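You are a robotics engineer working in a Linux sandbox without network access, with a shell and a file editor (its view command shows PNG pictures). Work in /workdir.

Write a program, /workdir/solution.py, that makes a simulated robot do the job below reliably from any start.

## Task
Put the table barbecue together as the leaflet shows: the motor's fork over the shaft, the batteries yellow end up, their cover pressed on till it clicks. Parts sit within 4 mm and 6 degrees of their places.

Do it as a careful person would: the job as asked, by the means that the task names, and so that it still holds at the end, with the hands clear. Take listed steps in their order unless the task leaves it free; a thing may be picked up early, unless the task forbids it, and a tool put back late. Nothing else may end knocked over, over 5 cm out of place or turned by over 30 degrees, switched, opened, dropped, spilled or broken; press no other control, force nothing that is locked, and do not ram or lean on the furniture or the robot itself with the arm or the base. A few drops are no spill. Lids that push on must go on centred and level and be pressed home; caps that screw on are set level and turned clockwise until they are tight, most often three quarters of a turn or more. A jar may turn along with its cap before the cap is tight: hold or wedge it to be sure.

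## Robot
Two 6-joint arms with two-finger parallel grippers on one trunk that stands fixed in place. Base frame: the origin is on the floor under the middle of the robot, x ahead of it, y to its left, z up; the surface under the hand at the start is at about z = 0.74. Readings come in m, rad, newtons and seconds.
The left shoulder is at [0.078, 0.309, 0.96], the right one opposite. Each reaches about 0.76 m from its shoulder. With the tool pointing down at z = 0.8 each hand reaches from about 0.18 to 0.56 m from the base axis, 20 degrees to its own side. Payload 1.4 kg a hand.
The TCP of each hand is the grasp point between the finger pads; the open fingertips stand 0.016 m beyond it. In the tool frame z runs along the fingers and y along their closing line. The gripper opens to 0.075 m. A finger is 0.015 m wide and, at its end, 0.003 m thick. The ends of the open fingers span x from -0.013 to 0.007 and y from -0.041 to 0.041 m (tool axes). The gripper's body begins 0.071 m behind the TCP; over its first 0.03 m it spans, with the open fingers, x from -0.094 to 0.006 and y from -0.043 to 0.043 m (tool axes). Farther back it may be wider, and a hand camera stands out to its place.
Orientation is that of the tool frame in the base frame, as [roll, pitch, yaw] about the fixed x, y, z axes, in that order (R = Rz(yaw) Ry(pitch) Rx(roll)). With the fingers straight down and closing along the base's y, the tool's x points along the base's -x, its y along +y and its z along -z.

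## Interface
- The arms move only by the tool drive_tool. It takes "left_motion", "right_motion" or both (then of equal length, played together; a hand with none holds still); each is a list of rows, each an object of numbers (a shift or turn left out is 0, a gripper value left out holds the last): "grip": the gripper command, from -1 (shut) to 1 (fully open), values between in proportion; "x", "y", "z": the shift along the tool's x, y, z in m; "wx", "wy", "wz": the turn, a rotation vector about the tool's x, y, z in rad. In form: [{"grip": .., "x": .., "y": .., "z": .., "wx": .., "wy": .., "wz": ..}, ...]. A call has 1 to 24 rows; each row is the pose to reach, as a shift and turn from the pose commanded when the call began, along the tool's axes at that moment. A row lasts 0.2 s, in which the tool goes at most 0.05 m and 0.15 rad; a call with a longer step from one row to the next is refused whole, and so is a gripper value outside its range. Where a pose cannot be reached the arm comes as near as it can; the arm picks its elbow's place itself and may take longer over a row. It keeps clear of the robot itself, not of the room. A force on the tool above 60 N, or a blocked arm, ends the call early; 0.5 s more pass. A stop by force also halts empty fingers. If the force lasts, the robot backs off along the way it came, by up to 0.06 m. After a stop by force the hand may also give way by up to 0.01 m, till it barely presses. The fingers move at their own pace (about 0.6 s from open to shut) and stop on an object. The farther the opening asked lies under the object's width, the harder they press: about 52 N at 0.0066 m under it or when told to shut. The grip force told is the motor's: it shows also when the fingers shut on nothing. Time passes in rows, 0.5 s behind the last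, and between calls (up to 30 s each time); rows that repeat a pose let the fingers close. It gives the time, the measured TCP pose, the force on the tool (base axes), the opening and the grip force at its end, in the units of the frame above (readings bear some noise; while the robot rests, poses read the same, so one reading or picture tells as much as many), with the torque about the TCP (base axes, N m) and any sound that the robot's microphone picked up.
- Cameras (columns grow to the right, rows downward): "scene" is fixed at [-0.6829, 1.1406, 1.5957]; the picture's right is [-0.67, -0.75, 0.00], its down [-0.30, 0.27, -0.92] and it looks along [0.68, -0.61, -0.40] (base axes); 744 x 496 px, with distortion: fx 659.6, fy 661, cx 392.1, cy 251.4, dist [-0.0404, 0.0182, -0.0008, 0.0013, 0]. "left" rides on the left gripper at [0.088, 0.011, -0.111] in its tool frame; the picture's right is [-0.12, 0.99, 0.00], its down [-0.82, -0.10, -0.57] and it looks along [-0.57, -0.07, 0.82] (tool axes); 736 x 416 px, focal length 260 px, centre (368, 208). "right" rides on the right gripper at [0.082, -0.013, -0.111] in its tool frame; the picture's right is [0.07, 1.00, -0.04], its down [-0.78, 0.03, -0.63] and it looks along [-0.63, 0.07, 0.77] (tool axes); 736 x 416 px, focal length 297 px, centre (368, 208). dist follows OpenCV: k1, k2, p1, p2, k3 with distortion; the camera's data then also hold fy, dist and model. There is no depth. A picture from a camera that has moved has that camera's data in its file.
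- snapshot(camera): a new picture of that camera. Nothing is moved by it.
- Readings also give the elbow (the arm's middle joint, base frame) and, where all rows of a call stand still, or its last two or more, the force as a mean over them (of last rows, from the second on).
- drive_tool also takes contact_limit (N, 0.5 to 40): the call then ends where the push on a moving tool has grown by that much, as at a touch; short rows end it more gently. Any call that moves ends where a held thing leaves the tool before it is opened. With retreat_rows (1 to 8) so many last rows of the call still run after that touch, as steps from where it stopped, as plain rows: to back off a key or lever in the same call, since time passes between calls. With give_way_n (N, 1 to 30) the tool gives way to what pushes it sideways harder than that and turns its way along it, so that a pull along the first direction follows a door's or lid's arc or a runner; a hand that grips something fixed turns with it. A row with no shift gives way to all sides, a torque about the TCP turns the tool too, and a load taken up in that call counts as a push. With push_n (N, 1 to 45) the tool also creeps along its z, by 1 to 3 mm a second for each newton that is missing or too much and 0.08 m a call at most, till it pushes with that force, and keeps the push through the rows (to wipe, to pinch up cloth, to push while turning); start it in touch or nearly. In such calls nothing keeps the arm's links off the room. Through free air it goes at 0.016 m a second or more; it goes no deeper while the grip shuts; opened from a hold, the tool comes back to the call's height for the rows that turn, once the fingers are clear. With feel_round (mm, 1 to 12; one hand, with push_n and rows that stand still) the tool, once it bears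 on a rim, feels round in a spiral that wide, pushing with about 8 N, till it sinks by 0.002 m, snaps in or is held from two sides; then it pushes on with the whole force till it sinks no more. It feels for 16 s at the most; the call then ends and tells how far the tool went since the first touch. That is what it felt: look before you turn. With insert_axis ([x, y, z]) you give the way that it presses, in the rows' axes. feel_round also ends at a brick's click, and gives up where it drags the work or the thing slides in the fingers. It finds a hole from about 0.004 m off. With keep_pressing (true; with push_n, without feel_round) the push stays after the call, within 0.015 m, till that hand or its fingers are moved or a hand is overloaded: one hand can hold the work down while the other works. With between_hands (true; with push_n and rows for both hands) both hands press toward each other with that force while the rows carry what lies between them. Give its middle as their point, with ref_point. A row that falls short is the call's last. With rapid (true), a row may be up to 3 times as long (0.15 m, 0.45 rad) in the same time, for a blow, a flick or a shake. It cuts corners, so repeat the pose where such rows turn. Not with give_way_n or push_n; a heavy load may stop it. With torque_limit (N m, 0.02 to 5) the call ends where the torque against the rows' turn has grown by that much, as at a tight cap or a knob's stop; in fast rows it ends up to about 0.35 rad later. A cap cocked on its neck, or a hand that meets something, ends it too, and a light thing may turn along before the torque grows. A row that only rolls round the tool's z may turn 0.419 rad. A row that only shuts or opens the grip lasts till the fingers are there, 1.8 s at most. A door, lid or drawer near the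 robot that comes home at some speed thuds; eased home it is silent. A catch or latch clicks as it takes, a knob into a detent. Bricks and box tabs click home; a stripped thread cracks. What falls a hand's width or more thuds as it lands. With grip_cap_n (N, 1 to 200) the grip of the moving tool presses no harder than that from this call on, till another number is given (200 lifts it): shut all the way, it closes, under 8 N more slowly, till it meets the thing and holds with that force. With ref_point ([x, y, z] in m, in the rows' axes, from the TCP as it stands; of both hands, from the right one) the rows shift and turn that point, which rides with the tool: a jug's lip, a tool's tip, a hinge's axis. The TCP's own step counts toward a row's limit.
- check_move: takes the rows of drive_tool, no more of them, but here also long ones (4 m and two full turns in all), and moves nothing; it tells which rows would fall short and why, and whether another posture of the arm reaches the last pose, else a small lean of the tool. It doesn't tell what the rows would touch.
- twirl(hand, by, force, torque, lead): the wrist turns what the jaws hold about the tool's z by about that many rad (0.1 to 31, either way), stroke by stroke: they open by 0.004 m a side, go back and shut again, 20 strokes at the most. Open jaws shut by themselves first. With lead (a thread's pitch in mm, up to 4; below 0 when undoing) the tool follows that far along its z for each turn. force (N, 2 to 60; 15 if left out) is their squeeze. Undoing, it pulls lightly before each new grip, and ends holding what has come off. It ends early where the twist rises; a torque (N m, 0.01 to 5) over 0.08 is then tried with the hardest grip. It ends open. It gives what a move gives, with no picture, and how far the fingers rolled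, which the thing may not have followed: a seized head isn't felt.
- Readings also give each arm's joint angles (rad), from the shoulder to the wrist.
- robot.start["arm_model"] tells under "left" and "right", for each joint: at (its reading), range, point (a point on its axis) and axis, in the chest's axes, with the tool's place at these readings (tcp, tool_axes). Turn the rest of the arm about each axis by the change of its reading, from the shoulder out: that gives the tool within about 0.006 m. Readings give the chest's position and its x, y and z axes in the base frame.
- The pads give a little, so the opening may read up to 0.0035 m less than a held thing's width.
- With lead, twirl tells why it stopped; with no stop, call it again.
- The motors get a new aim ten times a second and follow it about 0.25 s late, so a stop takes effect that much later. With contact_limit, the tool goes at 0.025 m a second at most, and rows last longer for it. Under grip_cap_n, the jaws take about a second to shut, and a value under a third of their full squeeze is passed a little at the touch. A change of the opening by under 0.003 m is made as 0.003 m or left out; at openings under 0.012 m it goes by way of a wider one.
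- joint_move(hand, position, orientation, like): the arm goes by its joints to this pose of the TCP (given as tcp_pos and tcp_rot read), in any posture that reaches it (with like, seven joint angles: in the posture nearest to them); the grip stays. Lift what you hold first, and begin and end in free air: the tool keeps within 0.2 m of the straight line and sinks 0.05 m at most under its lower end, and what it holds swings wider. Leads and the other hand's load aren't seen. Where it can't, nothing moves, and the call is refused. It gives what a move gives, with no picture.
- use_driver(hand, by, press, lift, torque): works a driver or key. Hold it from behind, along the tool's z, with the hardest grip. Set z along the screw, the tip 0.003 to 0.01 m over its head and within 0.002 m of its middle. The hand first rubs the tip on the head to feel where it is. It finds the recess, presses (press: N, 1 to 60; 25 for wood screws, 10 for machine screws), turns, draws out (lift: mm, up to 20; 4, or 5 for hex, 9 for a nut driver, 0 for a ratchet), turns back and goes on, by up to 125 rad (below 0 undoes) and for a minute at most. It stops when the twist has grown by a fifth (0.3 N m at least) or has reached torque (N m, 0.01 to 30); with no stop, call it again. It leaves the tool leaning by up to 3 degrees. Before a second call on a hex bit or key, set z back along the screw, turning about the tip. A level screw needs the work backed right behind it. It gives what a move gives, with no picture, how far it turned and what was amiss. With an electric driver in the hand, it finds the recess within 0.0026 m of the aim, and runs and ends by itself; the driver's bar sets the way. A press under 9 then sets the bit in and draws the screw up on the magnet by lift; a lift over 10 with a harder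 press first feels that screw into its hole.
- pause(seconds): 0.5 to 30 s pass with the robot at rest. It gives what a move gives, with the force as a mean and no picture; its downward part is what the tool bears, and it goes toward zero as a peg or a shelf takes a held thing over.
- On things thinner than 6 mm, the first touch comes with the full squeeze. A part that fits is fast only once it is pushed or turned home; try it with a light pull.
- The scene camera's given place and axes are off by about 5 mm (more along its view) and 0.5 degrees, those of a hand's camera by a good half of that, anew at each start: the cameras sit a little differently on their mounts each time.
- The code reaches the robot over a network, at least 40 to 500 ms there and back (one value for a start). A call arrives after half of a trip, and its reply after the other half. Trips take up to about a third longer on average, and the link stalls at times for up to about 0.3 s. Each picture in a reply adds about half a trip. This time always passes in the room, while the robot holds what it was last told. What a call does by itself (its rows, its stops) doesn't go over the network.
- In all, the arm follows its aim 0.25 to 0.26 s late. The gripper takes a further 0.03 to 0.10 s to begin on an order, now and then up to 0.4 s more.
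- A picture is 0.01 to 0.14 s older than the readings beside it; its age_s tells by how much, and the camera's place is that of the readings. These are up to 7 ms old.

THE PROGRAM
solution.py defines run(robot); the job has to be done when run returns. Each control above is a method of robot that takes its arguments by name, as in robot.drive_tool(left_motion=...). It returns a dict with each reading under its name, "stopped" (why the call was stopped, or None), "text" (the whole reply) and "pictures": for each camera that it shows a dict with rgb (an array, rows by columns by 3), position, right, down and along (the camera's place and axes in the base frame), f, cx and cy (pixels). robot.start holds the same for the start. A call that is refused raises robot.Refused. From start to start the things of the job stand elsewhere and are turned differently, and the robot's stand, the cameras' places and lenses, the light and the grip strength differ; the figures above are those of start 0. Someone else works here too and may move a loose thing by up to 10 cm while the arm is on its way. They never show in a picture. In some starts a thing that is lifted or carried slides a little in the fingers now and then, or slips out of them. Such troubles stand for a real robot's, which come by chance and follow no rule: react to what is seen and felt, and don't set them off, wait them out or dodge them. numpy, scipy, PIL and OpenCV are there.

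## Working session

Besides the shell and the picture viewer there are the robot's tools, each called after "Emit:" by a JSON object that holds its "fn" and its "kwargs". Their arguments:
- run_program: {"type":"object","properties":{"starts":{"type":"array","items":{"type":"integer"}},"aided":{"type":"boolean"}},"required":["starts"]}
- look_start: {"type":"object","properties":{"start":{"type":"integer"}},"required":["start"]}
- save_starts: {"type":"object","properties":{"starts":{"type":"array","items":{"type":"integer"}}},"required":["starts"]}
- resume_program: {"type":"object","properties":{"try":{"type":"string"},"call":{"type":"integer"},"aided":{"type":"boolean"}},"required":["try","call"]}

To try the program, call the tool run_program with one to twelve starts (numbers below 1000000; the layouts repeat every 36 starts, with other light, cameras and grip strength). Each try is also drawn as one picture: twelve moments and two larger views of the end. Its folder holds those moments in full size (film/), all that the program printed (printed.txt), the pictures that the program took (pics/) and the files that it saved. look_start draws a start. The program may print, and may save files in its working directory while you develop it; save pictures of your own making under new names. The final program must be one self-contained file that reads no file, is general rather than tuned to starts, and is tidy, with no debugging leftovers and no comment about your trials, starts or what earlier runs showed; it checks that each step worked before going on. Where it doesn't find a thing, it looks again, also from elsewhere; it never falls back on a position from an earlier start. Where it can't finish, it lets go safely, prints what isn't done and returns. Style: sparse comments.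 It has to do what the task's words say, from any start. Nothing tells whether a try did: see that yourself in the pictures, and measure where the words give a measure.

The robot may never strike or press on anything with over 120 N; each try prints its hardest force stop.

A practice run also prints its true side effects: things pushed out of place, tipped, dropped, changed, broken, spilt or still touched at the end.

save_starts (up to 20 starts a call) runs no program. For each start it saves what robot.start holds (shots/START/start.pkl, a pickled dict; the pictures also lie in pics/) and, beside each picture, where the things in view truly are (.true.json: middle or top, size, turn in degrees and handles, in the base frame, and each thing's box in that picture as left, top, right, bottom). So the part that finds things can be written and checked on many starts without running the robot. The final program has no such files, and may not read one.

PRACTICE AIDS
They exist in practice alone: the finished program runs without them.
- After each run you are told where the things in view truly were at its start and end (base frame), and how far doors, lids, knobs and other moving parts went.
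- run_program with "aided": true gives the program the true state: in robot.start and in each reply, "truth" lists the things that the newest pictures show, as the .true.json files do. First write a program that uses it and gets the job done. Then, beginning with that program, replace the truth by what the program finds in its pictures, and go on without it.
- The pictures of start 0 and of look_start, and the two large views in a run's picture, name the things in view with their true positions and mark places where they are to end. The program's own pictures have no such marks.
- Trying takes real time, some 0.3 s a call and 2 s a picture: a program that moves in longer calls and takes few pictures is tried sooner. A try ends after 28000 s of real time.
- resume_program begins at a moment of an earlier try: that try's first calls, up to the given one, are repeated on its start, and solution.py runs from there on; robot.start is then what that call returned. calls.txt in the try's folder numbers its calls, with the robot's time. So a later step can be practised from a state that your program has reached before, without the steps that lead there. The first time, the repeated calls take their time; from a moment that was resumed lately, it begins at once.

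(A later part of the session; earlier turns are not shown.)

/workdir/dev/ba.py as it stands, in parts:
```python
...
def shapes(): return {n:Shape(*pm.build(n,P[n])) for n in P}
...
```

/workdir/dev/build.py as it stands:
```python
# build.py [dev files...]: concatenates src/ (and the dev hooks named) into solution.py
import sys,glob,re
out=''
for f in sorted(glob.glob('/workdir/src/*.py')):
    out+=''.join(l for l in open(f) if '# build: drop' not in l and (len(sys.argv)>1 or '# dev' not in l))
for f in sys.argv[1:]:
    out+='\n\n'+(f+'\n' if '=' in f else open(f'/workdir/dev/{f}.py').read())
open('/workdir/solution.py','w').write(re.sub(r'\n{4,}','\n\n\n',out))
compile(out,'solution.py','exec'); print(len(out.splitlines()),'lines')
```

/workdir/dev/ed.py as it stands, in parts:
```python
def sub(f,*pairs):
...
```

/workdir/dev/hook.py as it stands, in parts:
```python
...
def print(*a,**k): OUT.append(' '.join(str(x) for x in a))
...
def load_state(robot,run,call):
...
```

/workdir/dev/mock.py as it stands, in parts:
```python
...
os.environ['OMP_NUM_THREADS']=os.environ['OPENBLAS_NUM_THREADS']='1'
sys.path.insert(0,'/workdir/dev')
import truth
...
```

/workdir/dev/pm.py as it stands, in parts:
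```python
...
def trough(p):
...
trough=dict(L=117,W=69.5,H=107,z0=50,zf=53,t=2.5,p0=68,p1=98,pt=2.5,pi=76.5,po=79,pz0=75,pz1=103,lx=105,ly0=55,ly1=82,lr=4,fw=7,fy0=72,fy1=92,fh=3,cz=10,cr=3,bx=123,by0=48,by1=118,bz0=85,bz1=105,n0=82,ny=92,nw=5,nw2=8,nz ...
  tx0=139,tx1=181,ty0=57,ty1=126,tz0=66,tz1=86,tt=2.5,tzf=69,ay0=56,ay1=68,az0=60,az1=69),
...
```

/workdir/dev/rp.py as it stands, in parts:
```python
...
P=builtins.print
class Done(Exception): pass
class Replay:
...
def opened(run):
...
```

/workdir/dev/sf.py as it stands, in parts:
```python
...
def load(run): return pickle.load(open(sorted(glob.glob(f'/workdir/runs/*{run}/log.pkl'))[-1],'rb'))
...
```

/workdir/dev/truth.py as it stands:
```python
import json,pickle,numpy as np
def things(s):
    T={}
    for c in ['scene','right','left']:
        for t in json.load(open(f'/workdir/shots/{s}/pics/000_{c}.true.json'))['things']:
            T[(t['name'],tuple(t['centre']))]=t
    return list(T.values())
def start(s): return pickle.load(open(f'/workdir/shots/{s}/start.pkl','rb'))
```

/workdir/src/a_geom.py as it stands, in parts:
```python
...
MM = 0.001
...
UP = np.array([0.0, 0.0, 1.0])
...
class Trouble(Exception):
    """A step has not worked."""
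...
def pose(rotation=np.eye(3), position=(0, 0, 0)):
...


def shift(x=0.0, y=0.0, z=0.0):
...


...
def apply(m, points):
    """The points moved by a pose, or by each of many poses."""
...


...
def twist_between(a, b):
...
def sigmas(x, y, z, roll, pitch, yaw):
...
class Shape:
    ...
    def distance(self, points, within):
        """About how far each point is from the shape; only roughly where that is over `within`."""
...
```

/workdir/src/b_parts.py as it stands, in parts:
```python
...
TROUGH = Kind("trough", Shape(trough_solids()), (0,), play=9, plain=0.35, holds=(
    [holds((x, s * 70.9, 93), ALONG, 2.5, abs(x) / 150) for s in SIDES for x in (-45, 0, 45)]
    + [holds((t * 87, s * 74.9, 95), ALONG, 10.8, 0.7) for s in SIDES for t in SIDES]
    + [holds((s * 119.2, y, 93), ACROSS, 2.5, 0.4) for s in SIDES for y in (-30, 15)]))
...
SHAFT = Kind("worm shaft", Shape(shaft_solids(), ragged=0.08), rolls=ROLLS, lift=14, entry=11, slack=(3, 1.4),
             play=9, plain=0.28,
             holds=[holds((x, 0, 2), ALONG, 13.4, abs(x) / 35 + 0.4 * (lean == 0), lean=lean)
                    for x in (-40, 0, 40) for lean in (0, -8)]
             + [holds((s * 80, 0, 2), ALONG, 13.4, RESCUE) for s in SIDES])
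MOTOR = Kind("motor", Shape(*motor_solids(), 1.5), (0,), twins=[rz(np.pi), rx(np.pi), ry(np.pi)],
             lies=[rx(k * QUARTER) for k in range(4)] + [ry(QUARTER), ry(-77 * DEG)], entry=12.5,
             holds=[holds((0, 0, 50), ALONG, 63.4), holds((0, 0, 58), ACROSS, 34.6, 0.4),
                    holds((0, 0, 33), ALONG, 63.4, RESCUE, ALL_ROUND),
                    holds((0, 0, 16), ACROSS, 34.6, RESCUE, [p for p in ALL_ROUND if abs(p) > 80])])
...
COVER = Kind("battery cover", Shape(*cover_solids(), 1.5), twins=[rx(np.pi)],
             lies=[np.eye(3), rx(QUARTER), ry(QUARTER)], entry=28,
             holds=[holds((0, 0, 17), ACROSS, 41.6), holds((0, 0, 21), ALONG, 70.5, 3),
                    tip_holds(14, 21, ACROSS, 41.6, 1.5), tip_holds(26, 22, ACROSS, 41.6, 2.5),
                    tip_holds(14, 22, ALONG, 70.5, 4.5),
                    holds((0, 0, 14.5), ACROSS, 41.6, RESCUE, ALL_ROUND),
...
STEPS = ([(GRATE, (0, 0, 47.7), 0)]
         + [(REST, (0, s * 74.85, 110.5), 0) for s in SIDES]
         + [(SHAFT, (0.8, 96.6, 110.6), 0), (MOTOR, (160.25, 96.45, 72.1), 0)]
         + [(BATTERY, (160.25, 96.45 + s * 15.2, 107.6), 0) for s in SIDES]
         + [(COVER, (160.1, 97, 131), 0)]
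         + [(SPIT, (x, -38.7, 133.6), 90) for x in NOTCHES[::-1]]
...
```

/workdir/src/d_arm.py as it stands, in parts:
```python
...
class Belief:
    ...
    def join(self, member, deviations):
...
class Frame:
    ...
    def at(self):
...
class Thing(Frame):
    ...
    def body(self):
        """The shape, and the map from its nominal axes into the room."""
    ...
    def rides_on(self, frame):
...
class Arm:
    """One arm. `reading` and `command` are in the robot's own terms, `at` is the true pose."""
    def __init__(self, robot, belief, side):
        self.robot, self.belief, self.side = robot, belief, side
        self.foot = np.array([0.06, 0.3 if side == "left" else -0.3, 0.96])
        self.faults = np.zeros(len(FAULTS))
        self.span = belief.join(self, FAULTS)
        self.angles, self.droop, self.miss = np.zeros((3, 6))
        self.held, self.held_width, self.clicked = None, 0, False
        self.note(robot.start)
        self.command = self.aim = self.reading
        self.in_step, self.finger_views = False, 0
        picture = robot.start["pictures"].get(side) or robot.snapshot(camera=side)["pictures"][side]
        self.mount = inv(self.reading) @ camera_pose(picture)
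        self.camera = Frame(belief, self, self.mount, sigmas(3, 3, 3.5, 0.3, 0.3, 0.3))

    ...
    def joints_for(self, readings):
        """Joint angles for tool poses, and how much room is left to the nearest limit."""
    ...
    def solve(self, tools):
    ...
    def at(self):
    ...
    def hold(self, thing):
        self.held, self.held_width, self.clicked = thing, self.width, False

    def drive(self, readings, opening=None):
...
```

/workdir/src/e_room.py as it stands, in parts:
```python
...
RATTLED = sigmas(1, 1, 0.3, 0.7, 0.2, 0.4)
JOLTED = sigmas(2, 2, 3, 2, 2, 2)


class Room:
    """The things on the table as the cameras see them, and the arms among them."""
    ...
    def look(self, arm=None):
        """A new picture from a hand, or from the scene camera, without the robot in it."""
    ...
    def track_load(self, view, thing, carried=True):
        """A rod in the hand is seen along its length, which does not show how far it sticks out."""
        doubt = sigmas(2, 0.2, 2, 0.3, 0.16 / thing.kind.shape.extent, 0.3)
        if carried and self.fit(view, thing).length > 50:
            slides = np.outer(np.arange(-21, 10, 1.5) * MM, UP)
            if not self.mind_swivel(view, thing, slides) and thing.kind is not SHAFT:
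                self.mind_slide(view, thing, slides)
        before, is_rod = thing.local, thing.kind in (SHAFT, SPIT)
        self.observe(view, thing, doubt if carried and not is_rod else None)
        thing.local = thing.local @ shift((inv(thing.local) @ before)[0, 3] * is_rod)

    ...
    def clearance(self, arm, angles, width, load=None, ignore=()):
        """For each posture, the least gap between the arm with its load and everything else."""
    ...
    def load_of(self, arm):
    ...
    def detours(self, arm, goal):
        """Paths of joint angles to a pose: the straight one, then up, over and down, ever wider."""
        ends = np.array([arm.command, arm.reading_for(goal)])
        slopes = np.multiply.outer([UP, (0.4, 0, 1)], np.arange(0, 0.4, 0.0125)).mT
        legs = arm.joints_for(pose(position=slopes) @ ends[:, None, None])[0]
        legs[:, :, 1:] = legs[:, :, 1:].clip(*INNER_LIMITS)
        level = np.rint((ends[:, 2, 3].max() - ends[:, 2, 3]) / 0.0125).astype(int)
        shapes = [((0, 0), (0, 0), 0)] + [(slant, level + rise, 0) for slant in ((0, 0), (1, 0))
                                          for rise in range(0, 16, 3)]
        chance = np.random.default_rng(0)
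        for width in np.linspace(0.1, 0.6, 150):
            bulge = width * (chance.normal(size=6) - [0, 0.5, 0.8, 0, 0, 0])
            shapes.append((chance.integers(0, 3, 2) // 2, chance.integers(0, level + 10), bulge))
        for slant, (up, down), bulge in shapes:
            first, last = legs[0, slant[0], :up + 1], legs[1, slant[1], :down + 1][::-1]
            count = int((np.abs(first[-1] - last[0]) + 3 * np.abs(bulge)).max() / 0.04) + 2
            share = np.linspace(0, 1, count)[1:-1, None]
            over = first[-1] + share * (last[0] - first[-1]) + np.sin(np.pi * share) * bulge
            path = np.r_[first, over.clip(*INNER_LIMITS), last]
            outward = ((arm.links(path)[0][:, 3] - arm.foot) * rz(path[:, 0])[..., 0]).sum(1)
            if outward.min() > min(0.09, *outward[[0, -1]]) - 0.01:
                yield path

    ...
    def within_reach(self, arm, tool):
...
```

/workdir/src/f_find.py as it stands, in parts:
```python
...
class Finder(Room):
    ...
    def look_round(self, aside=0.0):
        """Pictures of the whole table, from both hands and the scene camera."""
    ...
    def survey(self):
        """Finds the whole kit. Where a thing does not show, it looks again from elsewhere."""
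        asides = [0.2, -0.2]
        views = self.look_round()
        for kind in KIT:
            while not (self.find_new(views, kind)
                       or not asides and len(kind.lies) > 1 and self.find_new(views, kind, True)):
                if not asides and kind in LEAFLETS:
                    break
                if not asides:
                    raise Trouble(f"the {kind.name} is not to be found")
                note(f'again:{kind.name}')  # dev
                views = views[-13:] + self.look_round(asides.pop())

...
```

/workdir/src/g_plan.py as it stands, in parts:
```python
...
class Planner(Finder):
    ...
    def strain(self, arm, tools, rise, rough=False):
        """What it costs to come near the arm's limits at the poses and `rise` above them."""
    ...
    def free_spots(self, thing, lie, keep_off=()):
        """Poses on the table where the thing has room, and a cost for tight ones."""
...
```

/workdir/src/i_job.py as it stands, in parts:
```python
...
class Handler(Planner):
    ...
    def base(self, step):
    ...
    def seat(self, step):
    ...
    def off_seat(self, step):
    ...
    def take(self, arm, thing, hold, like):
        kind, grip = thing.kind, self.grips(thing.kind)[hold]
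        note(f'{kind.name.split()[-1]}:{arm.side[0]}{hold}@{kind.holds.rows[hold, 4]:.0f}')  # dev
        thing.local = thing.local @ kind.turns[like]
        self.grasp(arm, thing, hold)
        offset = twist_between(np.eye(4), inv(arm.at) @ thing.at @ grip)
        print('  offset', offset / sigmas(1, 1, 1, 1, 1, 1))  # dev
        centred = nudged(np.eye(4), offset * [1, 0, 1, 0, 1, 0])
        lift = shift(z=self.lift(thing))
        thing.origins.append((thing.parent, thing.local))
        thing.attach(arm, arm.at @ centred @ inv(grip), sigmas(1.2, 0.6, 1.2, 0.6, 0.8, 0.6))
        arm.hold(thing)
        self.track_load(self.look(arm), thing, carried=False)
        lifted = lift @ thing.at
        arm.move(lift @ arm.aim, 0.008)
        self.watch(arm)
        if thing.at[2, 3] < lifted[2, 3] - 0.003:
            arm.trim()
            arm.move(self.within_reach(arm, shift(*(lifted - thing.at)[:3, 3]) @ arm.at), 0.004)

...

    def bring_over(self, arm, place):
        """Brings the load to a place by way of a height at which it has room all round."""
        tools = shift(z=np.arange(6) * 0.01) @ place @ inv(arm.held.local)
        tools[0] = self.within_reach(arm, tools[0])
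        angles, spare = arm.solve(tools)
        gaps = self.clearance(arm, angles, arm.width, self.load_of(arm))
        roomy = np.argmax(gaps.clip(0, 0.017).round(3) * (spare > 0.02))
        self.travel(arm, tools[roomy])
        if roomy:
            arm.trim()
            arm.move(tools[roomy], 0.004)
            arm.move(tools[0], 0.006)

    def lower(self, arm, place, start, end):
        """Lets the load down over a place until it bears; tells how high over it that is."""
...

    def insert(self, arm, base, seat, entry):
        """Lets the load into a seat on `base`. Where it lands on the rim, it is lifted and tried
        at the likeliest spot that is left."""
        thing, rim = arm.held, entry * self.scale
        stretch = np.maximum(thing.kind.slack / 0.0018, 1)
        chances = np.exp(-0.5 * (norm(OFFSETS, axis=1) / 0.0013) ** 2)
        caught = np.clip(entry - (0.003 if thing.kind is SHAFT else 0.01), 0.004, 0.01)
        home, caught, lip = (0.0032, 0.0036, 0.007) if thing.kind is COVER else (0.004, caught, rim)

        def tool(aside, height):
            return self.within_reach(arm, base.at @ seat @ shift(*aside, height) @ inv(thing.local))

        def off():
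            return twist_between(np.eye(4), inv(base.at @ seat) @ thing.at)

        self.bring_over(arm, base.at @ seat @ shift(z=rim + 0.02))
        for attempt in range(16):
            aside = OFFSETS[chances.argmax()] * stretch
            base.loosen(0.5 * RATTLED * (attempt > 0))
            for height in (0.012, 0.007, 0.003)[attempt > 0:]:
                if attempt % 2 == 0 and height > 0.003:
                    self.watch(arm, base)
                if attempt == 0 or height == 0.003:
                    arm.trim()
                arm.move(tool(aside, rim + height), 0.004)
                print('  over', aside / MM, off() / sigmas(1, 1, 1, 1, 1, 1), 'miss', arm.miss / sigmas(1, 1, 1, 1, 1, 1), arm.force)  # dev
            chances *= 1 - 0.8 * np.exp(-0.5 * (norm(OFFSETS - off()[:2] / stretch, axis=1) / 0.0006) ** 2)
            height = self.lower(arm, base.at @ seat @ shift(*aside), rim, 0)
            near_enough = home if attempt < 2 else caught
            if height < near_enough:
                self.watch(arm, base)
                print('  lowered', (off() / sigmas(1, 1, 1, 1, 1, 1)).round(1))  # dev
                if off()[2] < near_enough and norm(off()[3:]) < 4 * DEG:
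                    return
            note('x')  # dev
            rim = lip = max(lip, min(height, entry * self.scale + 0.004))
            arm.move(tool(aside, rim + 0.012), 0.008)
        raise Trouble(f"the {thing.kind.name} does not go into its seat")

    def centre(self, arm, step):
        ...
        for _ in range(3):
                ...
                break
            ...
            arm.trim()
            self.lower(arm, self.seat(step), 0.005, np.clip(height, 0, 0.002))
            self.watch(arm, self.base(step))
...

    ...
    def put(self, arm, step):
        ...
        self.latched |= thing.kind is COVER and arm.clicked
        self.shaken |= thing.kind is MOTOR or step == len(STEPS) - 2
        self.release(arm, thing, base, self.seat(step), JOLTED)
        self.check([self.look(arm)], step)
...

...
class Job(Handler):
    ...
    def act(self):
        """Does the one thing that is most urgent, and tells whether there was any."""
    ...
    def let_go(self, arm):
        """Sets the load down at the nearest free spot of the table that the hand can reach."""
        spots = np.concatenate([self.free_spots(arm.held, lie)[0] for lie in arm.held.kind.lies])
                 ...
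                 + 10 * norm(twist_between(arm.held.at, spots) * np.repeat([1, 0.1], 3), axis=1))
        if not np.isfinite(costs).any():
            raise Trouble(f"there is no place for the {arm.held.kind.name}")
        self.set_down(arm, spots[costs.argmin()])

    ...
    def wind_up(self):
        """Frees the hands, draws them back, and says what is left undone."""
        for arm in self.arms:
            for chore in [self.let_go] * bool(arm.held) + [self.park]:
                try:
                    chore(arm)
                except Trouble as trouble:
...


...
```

```bash
cd /workdir && cat dev/ed.py && cat > /tmp/e.py <<'EOF'
import sys; sys.path.insert(0,'/workdir/dev')
from ed import sub
sub('src/f_find.py','''        asides = [0.2, -0.2]
        views = self.look_round()
''','''        for arm in self.arms:
            self.look(arm)
        views, asides = self.look_round(), [0.2, -0.2]
''')
sub('src/d_arm.py','''        self.held, self.held_width, self.clicked = None, 0, False
''','''        self.held, self.held_at, self.held_width, self.clicked = None, None, 0, False
''','''        self.held, self.held_width, self.clicked = thing, self.width, False
''','''        self.held, self.held_at, self.held_width, self.clicked = thing, thing.local, self.width, False

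    @property
    def slide(self):
        """How much lower the load is thought to hang than when it was gripped."""
        return (self.at @ self.held_at)[2, 3] - self.held.at[2, 3]
''')
sub('src/e_room.py','''            slides = np.outer(np.arange(-21, 10, 1.5) * MM, UP)
''','''            slides = np.outer(thing.parent.slide - np.arange(0, LONGEST_SLIDE, 0.0014), UP)
''','''JOLTED = sigmas(2, 2, 3, 2, 2, 2)
''','''JOLTED = sigmas(2, 2, 3, 2, 2, 2)
LONGEST_SLIDE = 0.026
SLANTS = [(0, 0, 1), (0.4, 0, 1), (-0.9, 0, 1), (0, 0.9, 1), (0, -0.9, 1), (0.9, 0, 1)]
''','''np.multiply.outer([UP, (0.4, 0, 1)], np.arange''','''np.multiply.outer(SLANTS, np.arange''',
'''        for width in np.linspace(0.1, 0.6, 150):
            bulge = width * (chance.normal(size=6) - [0, 0.5, 0.8, 0, 0, 0])
            shapes.append((chance.integers(0, 3, 2) // 2, chance.integers(0, level + 10), bulge))
''','''        for slants, width in product([(0, 0, 1), (0, 0, 0, 1, 2, 3, 4, 5)], np.linspace(0.1, 0.6, 150)):
            bulge = width * (chance.normal(size=6) - [0, 0.5, 0.8, 0, 0, 0])
            shapes.append((chance.choice(slants, 2), chance.integers(0, level + 10), bulge))
''')
sub('src/i_job.py',('''        caught = np.clip(entry - (0.003''','''
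        def tool(aside'''),'''        lip = 0.007 if thing.kind is COVER else rim
''','''        self.bring_over(arm, base.at @ seat @ shift(z=rim + 0.02))
''','''        self.bring_over(arm, tool((0, 0), rim + 0.02))
''','''        def tool(aside, height):
            return''','''        def tool(aside, height):
            if arm.solve(base.at @ seat @ shift(z=entry / 2) @ inv(thing.local))[1] < -0.03:
                raise Trouble(f"the {thing.kind.name}'s seat is out of reach")
            return''',
'''            height = self.lower(arm, base.at @ seat @ shift(*aside), rim, 0)
            near_enough = home if attempt < 2 else caught
            if height < near_enough:
''','''            height = self.lower(arm, base.at @ seat @ shift(*aside), rim, min(0, -arm.slide))
            if height < self.leeway(arm, entry, attempt):
''','''off()[2] < near_enough and''','''off()[2] < self.leeway(arm, entry, attempt) and''',
'''min(height, entry * self.scale + 0.004))''','''min(height, rim + 0.004, entry + LONGEST_SLIDE))''',
'''    def insert(self, arm''','''    def leeway(self, arm, entry, attempt):
        """How high over its seat a load may bear and still count as in. Later on it need only be
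        past the rim, and at last it may also have slid in the fingers unseen."""
        kind = arm.held.kind
        if kind is COVER:
            return 0.0032 if attempt < 2 else 0.0036
        caught = np.clip(entry - (0.003 if kind is SHAFT else 0.01), 0.004, 0.01)
        slid = min(entry - 0.003, LONGEST_SLIDE) - arm.slide if entry > 0.02 else 0
        return max([0.004, caught, slid][:attempt // 2 + 1])

    def insert(self, arm''',
'''    def bring_over(self, arm, place):
        """Brings the load to a place by way of a height at which it has room all round."""
        tools = shift(z=np.arange(6) * 0.01) @ place @ inv(arm.held.local)
        tools[0] = self.within_reach(arm, tools[0])
''','''    def bring_over(self, arm, tool):
        """Goes to a pose by way of a height at which the load has room all round."""
        tools = shift(z=np.arange(6) * 0.01) @ tool
''',
'''0.005, np.clip(height, 0, 0.002))''','''0.005, min(height, 0.002))''',
'''        self.shaken |= thing.kind is MOTOR or step == len(STEPS) - 2
''','''        self.shaken |= thing.kind is MOTOR or step == len(STEPS) - 2 or self.off_seat(step)[2] > 0.0045
''',
('''        """Sets the load down at the nearest free spot''','''        if not np.isfinite(costs).any():
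            raise Trouble(f"there is no place'''),'''        """Sets the load down at the nearest spot of the table that has room for it and the hand."""
        thing = arm.held
        upright = shift(z=-thing.kind.shape.low[2])
        spots = np.concatenate([self.free_spots(thing, lie)[0] for lie in thing.kind.lies + [upright]])
        spots = spots[np.isfinite(self.strain(arm, spots @ inv(thing.local), 0.03))]
        tools = spots @ inv(thing.local)
        gaps = self.clearance(arm, arm.solve(tools)[0], arm.width + 0.008)
        costs = (self.strain(arm, tools, 0.03) + np.where(gaps > 0, 300 * (0.01 - gaps).clip(0), np.inf)
                 + 10 * norm(twist_between(thing.at, spots) * np.repeat([1, 0.1], 3), axis=1))
''')
EOF
python /tmp/e.py; grep -n "low" src/a_geom.py | head; cat dev/mock.py | head -60
```

```text
def sub(f,*pairs):
    f='/workdir/'+f; s=open(f).read()
    for a,b in zip(pairs[::2],pairs[1::2]):
        if isinstance(a,tuple):
            assert s.count(a[0])==1,(a[0],s.count(a[0])); i=s.index(a[0]); j=s.index(a[1],i+1) if a[1] else len(s); s=s[:i]+b+s[j:]
        else:
            assert s.count(a)==1,(a,s.count(a)); s=s.replace(a,b)
    open(f,'w').write(s)
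124:    def __init__(self, low, high, edges=None):
125:        low, high = np.asarray(low, float), np.asarray(high, float)
126:        self.corners = np.r_[low, high]
128:            edges = np.r_[ring_edges(low), ring_edges(high), with_radius(np.stack([low, high], 1))]
147:def prism(outline, axis, low, high):
149:    return Solid(np.insert(outline, axis, low, 1), np.insert(outline, axis, high, 1))
181:        self.low, self.high = self.corners.min(0), self.corners.max(0)
182:        self.middle = (self.low + self.high) / 2
227:        far = norm(points - points.clip(self.low, self.high), axis=-1)
# kinematic mock: runs the planning of the whole job on true layouts. mock.py 0,1,2 [seed for displaced things]
import re,sys,time,glob,pickle,builtins,traceback,os
os.environ['OMP_NUM_THREADS']=os.environ['OPENBLAS_NUM_THREADS']='1'
sys.path.insert(0,'/workdir/dev')
import truth
for f in sorted(glob.glob('/workdir/src/*.py'))+['/workdir/dev/hook.py']:
    exec(compile(''.join(l if '# build: drop' not in l else '\n' for l in open(f)),f,'exec'))
LEAF=pickle.load(open('/workdir/dev/leaf.pkl','rb'))
class Mock:
    class Refused(Exception): pass
    def __init__(s,n): s.start=truth.start(n); s.r={k:v for k,v in s.start.items() if k!='pictures'}; s.r.update(stopped=None,text=''); s.rows=0; s.gap=1; s.gw=0
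    def put(s,side,M): s.r[side+'_tcp_pos']=M[:3,3].tolist(); s.r[side+'_tcp_rot']=Rotation.from_matrix(M[:3,:3]).as_euler('xyz').tolist()
    def drive_tool(s,**k):
        for arm in s.job.arms:
            side=arm.side; rows=k.get(side+'_motion')
            if not rows: continue
            M=pose(Rotation.from_euler('xyz',s.r[side+'_tcp_rot']).as_matrix(),s.r[side+'_tcp_pos'])
            P=M@nudged(np.eye(4),np.array([[0]*6]+[[r[c] for c in('x','y','z','wx','wy','wz')] for r in rows],float)); d=twist_between(P[:-1],P[1:])
            assert norm(d[:,:3],axis=1).max()<.05 and norm(d[:,3:],axis=1).max()<.15,d
            sp=arm.joints_for(P)[1].min()
            if sp<0: EV.append(f'REACH{sp:.2f}')
            s.put(side,P[-1]); s.rows+=len(rows)+3
            if 'grip' in rows[0]: s.r[side+'_gripper_width']=max(s.gw,(rows[0]['grip']+1)/2*.075)
        return dict(s.r,heard='click')
    def joint_move(s,**k): return dict(s.r)
EV=[]
class MJob(Job):
    def look(s,arm=None): return None
    def track(s,v,t): return True
    def mind_twins(s,v,t): pass
    def mind_slide(s,*a): pass
    def mind_jolt(s,*a): pass
    def track_load(s,*a,**k): pass
    def observe(s,*a): return True
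    def take_stock(s): pass
    def take_in(s,e):
        EV.append(f'<{e}>'); super().take_in(e); s.bad=getattr(s,'bad',0)+1
        if s.bad>2: raise Trouble('')
    def grasp(s,arm,t,h):
        s.robot.gw=t.kind.holds.widths[h]*s.scale
        EV.append(f"{t.kind.name.split()[-1][:2]}{arm.side[0].upper()}{round(np.degrees(np.arccos(-(t.at[:3,:3]@t.kind.holds.axes[h])[2,2].clip(-1,1))))}"+'*'*int(t.kind.holds.rows[h,6]>1.1))
        super().grasp(arm,t,h); s.robot.gw=0
    def pull(s,t):
        a=t.at; r=super().pull(t); EV.append(f'pull{norm(t.at[:3,3]-a[:3,3])*100:.0f}' if r else 'nopull'); return r
    def set_down(s,*a,**k): super().set_down(*a,**k); EV[-1]='('+EV[-1]+')'
    def drag(s,p):
        r=super().drag(p); t=s.trough.at; EV[-1]=f'[{EV[-1]} {t[0,3]:.2f},{t[1,3]:.2f},{yaw_of(t)/DEG:.0f}]'
        if 0 in s.done: s.parts[0].local=s.seat_on_trough(0)@shift(.003,.002)
        return r
def setup(n):
    m=Mock(n); job=m.job=MJob(m); T={'leaflet':LEAF[n%36]}
    for t in truth.things(n): T.setdefault(t['name'].split()[-1],[]).append(t)
    from_truth(job,T); assign(job); return job
def displace(job,t,rng):
    o=footprint(t.kind.shape.probes*job.scale); fm=job.free_map([x.body for x in job.things if not x.rides_on(t)])
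    for _ in range(200):
        a=rng.uniform(0,6.28); d=rng.uniform(.05,.1); M=shift(d*np.cos(a),d*np.sin(a))@t.at@pose(rz(rng.uniform(-.3,.3)))
        if least_on(fm,M[None],o)[0]>.01 and M[0,3]>.22: t.local=inv(job.table.at)@M; return
if __name__=='__main__':
    V=os.environ.get('V')
```

```bash
cd /workdir && cat > /tmp/e.py <<'EOF'
import sys; sys.path.insert(0,'/workdir/dev')
from ed import sub
sub('src/d_arm.py','''self.held, self.held_at, self.held_width, self.clicked = thing, thing.local, self.width, False''','''self.held, self.held_width, self.clicked = thing, self.width, False''')
sub('src/i_job.py','''        lifted = lift @ thing.at
''','''        arm.held_at, lifted = thing.local, lift @ thing.at
''')
EOF
python /tmp/e.py; python dev/build.py hook r0; (python dev/mock.py 13,17 & python dev/mock.py 16,18; wait) 2>&1 | cut -c1-250
cat > /tmp/rt.py <<'EOF'
import sys; sys.path.insert(0,'/workdir/dev')
from rp import *
for run,a,what in [('034_start157',173,'put'),('034_start157',213,'put'),('034_start157',222,'put_back'),('034_start157',222,'let_go'),('034_start160',494,'let_go')]:
    log,st=opened(run); R=Replay(log,a,a); job=load_state(R,run,a)
    arm=[x for x in job.arms if x.held][0]; arm.held_at=arm.held.local
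    job.errands=[partial(job.put,step=0) if what=='put' else getattr(job,what)]
    def follow(arm,path,pace):
        g=job.clearance(arm,path,arm.width,job.load_of(arm)); P((g*1000).round().astype(int)); raise Done('ok')
    Arm.follow=follow; t=time.time()
    try: job.act()
    except (Done,Trouble) as e: P(what,e,round(time.time()-t,1))
EOF
python /tmp/rt.py
```

```text
2748 lines
16 98s grR40 [trL47 0.40,-0.01,-117] grR10 reR20 reR10 shR21 moR20 baR0 baR40 coR30 SP guR30
13 121s [trR60 0.58,0.04,-48] grL40 [trL30 0.42,0.01,-165] grL20 reR10 reR30 shR13 moR0 baR0 baR30 pull15 coR15 SP guR10
17 118s grR10 [trR0 0.39,-0.02,-144] grR10 reR10 reR10 shR13 moR0 baR0 baR40 pull15 coR0 SP guR10
18 229s grL40 (moL0) [trL10 0.49,0.15,-133] [trL0 0.47,0.09,-169] grL20 reR30 reR56 shR21 moL0 baR40 baR30 pull14 coR40 SP guR30
put the right arm finds no free way 10.9
[27 30 27 33 33 34 34 34 34 34 35 35 36 36 38 39 41 43 46 49 53 25 30 35 41 47 53 27 33 40 48 55 26 33 41 48 55 57 43 29 26 25 27 28 25 25 25 10]
put ok 0.7
[ 6  3  0 -1  0 -1  5 12 21 26 25 28 27 25 26 25 26 26 27 27 27 28 28 30 31 34 32 27 45 49 55 55 52 47 42 37 32 27 54 51 45 38 31 26 25 26 27 38 52 57 50 44 45 48 50 49 44 45 28 33 21]
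put_back ok 6.5
let_go the left arm finds no free way 12.9
[17 30 33 33 37 25 27 30 33 35 37 39 41 44 46 48 50 49 49 50 53 56 60 61 26 30 34 39 44 48 53 58 57 53 48 43 38 33 28 25 29 27 27 25 26 26 25 26 21]
let_go ok 0.6
```

```bash
cd /workdir && cat > /tmp/rt2.py <<'EOF'
import sys; sys.path.insert(0,'/workdir/dev')
from rp import *
run='034_start157'; log,st=opened(run)
job=load_state(None,run,213); arm=job.arms[0]
P(arm.solve(job.seat(0)@shift(z=np.array([0,.03,.062,.08]))@inv(arm.held.local)))
job=load_state(None,run,222); arm=job.arms[0]
P(arm.solve(job.seat(0)@shift(z=np.array([0,.03,.062,.08]))@inv(arm.held.local)))
job=load_state(None,run,173); arm=job.arms[1]
for s in SLANTS+[(0,-1,0),(0,1,0),(1,0,0),(-1,0,0)]:
    a,sp=arm.joints_for(pose(position=np.outer(np.arange(8)*.0125,s))@arm.command)
    P(s,(job.clearance(arm,a,arm.width,job.load_of(arm))*1000).round(),sp.min().round(2))
EOF
python /tmp/rt2.py; python - <<'EOF'
import cv2,glob
f=sorted(glob.glob('/workdir/runs/034_start157/film/*'))
print(len(f)); im=cv2.imread(f[8]); print(im.shape); cv2.imwrite('/workdir/view/a.png',im)
EOF
```

```text
(array([[-0.22,  1.25, -1.11, -0.66, -0.74, -0.94],
       [-0.22,  1.3 , -1.33, -0.49, -0.74, -0.94],
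       [-0.22,  1.24, -1.33, -0.43, -0.74, -0.94],
       [-0.22,  1.21, -1.33, -0.4 , -0.74, -0.94]]), array([ 0.02, -0.02, -0.08, -0.12]))
(array([[-0.23,  1.35, -1.33, -0.56, -0.71, -0.95],
       [-0.23,  1.3 , -1.33, -0.5 , -0.71, -0.95],
       [-0.23,  1.24, -1.33, -0.44, -0.71, -0.95],
       [-0.23,  1.21, -1.33, -0.41, -0.71, -0.95]]), array([-0.  , -0.05, -0.11, -0.15]))
(0, 0, 1) [15.  3. -1. -1. -1. -1. -1.  1.] 1.0
(0.4, 0, 1) [15.  3. -1. -1. -1. -1. -1.  1.] 1.0
(-0.9, 0, 1) [15.  4. 15. 13.  2.  3. 15. 27.] 0.92
(0, 0.9, 1) [15.  3. -0. -1. -1. -1. -1. -1.] 0.69
(0, -0.9, 1) [15.  3.  0.  4.  7. 10. 14. 17.] 0.92
(0.9, 0, 1) [15.  3. -1. -1. -1. -1. -1.  4.] 0.82
(0, -1, 0) [ 15.  15.  13.   1.  -1. -13. -10.   2.] 0.71
(0, 1, 0) [15. 14.  2.  3. -1. -1. -2. -4.] 0.83
(1, 0, 0) [15. 15. 14. 14.  7.  1. -0. -3.] 0.98
(-1, 0, 0) [ 15.  15.  17.  10.  -3. -15. -28. -40.] 0.85
12
(400, 640, 3)
```

```bash
cd /workdir && sed -n 60,90p dev/mock.py; cat > /tmp/ov.py <<'EOF'
import sys; sys.path.insert(0,'/workdir/dev')
from rp import *
for f in sorted(glob.glob('/workdir/runs/0[23][2489]_*/out.txt')):
    run=f.split('/')[3]; ev=[int(l.split()[-1]) for l in open(f) if l.startswith('NOTE drag')]
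    try: st=sorted(pickle.load(open(f'/workdir/runs/{run}/states.pkl','rb')))
    except Exception: continue
    o=[]
    for i in ev:
        a=[k for k in st if k>i]
        if not a: continue
        try: job=load_state(None,run,a[0])
        except Exception as e: continue
        g=[(min(TROUGH.shape.distance(apply(inv(job.trough.body[1])@shift(z=z)@t.body[1],t.kind.shape.probes),0.05).min() for z in np.arange(0,.15,.01)),t.kind.name) for t in job.parts if not t.rides_on(job.trough)]
        o.append(' '.join(f'{n}{d*1000:.0f}' for d,n in sorted(g)[:2] if d<0.02))
    if any(o): P(run,o)
EOF
python /tmp/ov.py
```

```text
    V=os.environ.get('V')
    if not V: say=print
    for n in (range(36) if sys.argv[1]=='all' else range(0,36,2) if sys.argv[1]=='even' else range(1,36,2) if sys.argv[1]=='odd' else map(int,sys.argv[1].split(','))):
        t0=time.time(); EV.clear()
        try:
            job=setup(n); step=0
            if len(sys.argv)>2: displace(job,job.trough,np.random.default_rng([n,int(sys.argv[2])])); job.mark_table()
            job.work()
        except Trouble as e: EV.append(f'FAIL {e}')
        except Exception: EV.append(traceback.format_exc()[-250:])
        builtins.print(n,f'{time.time()-t0:.0f}s',re.sub(r'(sp[LR]\d+ ){6}','SP ',' '.join(EV)),flush=True)
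024_start49 ['spit10 grate13', '']
024_start54 ['motor16', 'motor9', 'motor1']
024_start55 ['motor11']
028_start32 ['', 'motor19']
029_start35 ['battery cover-1', '']
032_start144 ['motor9']
032_start146 ['motor11']
034_start155 ['motor17']
034_start157 ['grate11 spit17']
034_start159 ['motor18']
034_start160 ['spit19']
```

```bash
cd /workdir && cat > /tmp/e.py <<'EOF'
import sys; sys.path.insert(0,'/workdir/dev')
from ed import sub
sub('src/i_job.py','''shift(z=entry / 2) @ inv(thing.local))[1] < -0.03:''','''shift(z=np.array([0, entry])) @ inv(thing.local))[1].min() < -0.03:''')
EOF
python /tmp/e.py; python dev/build.py hook r0
```

```text
2748 lines
```

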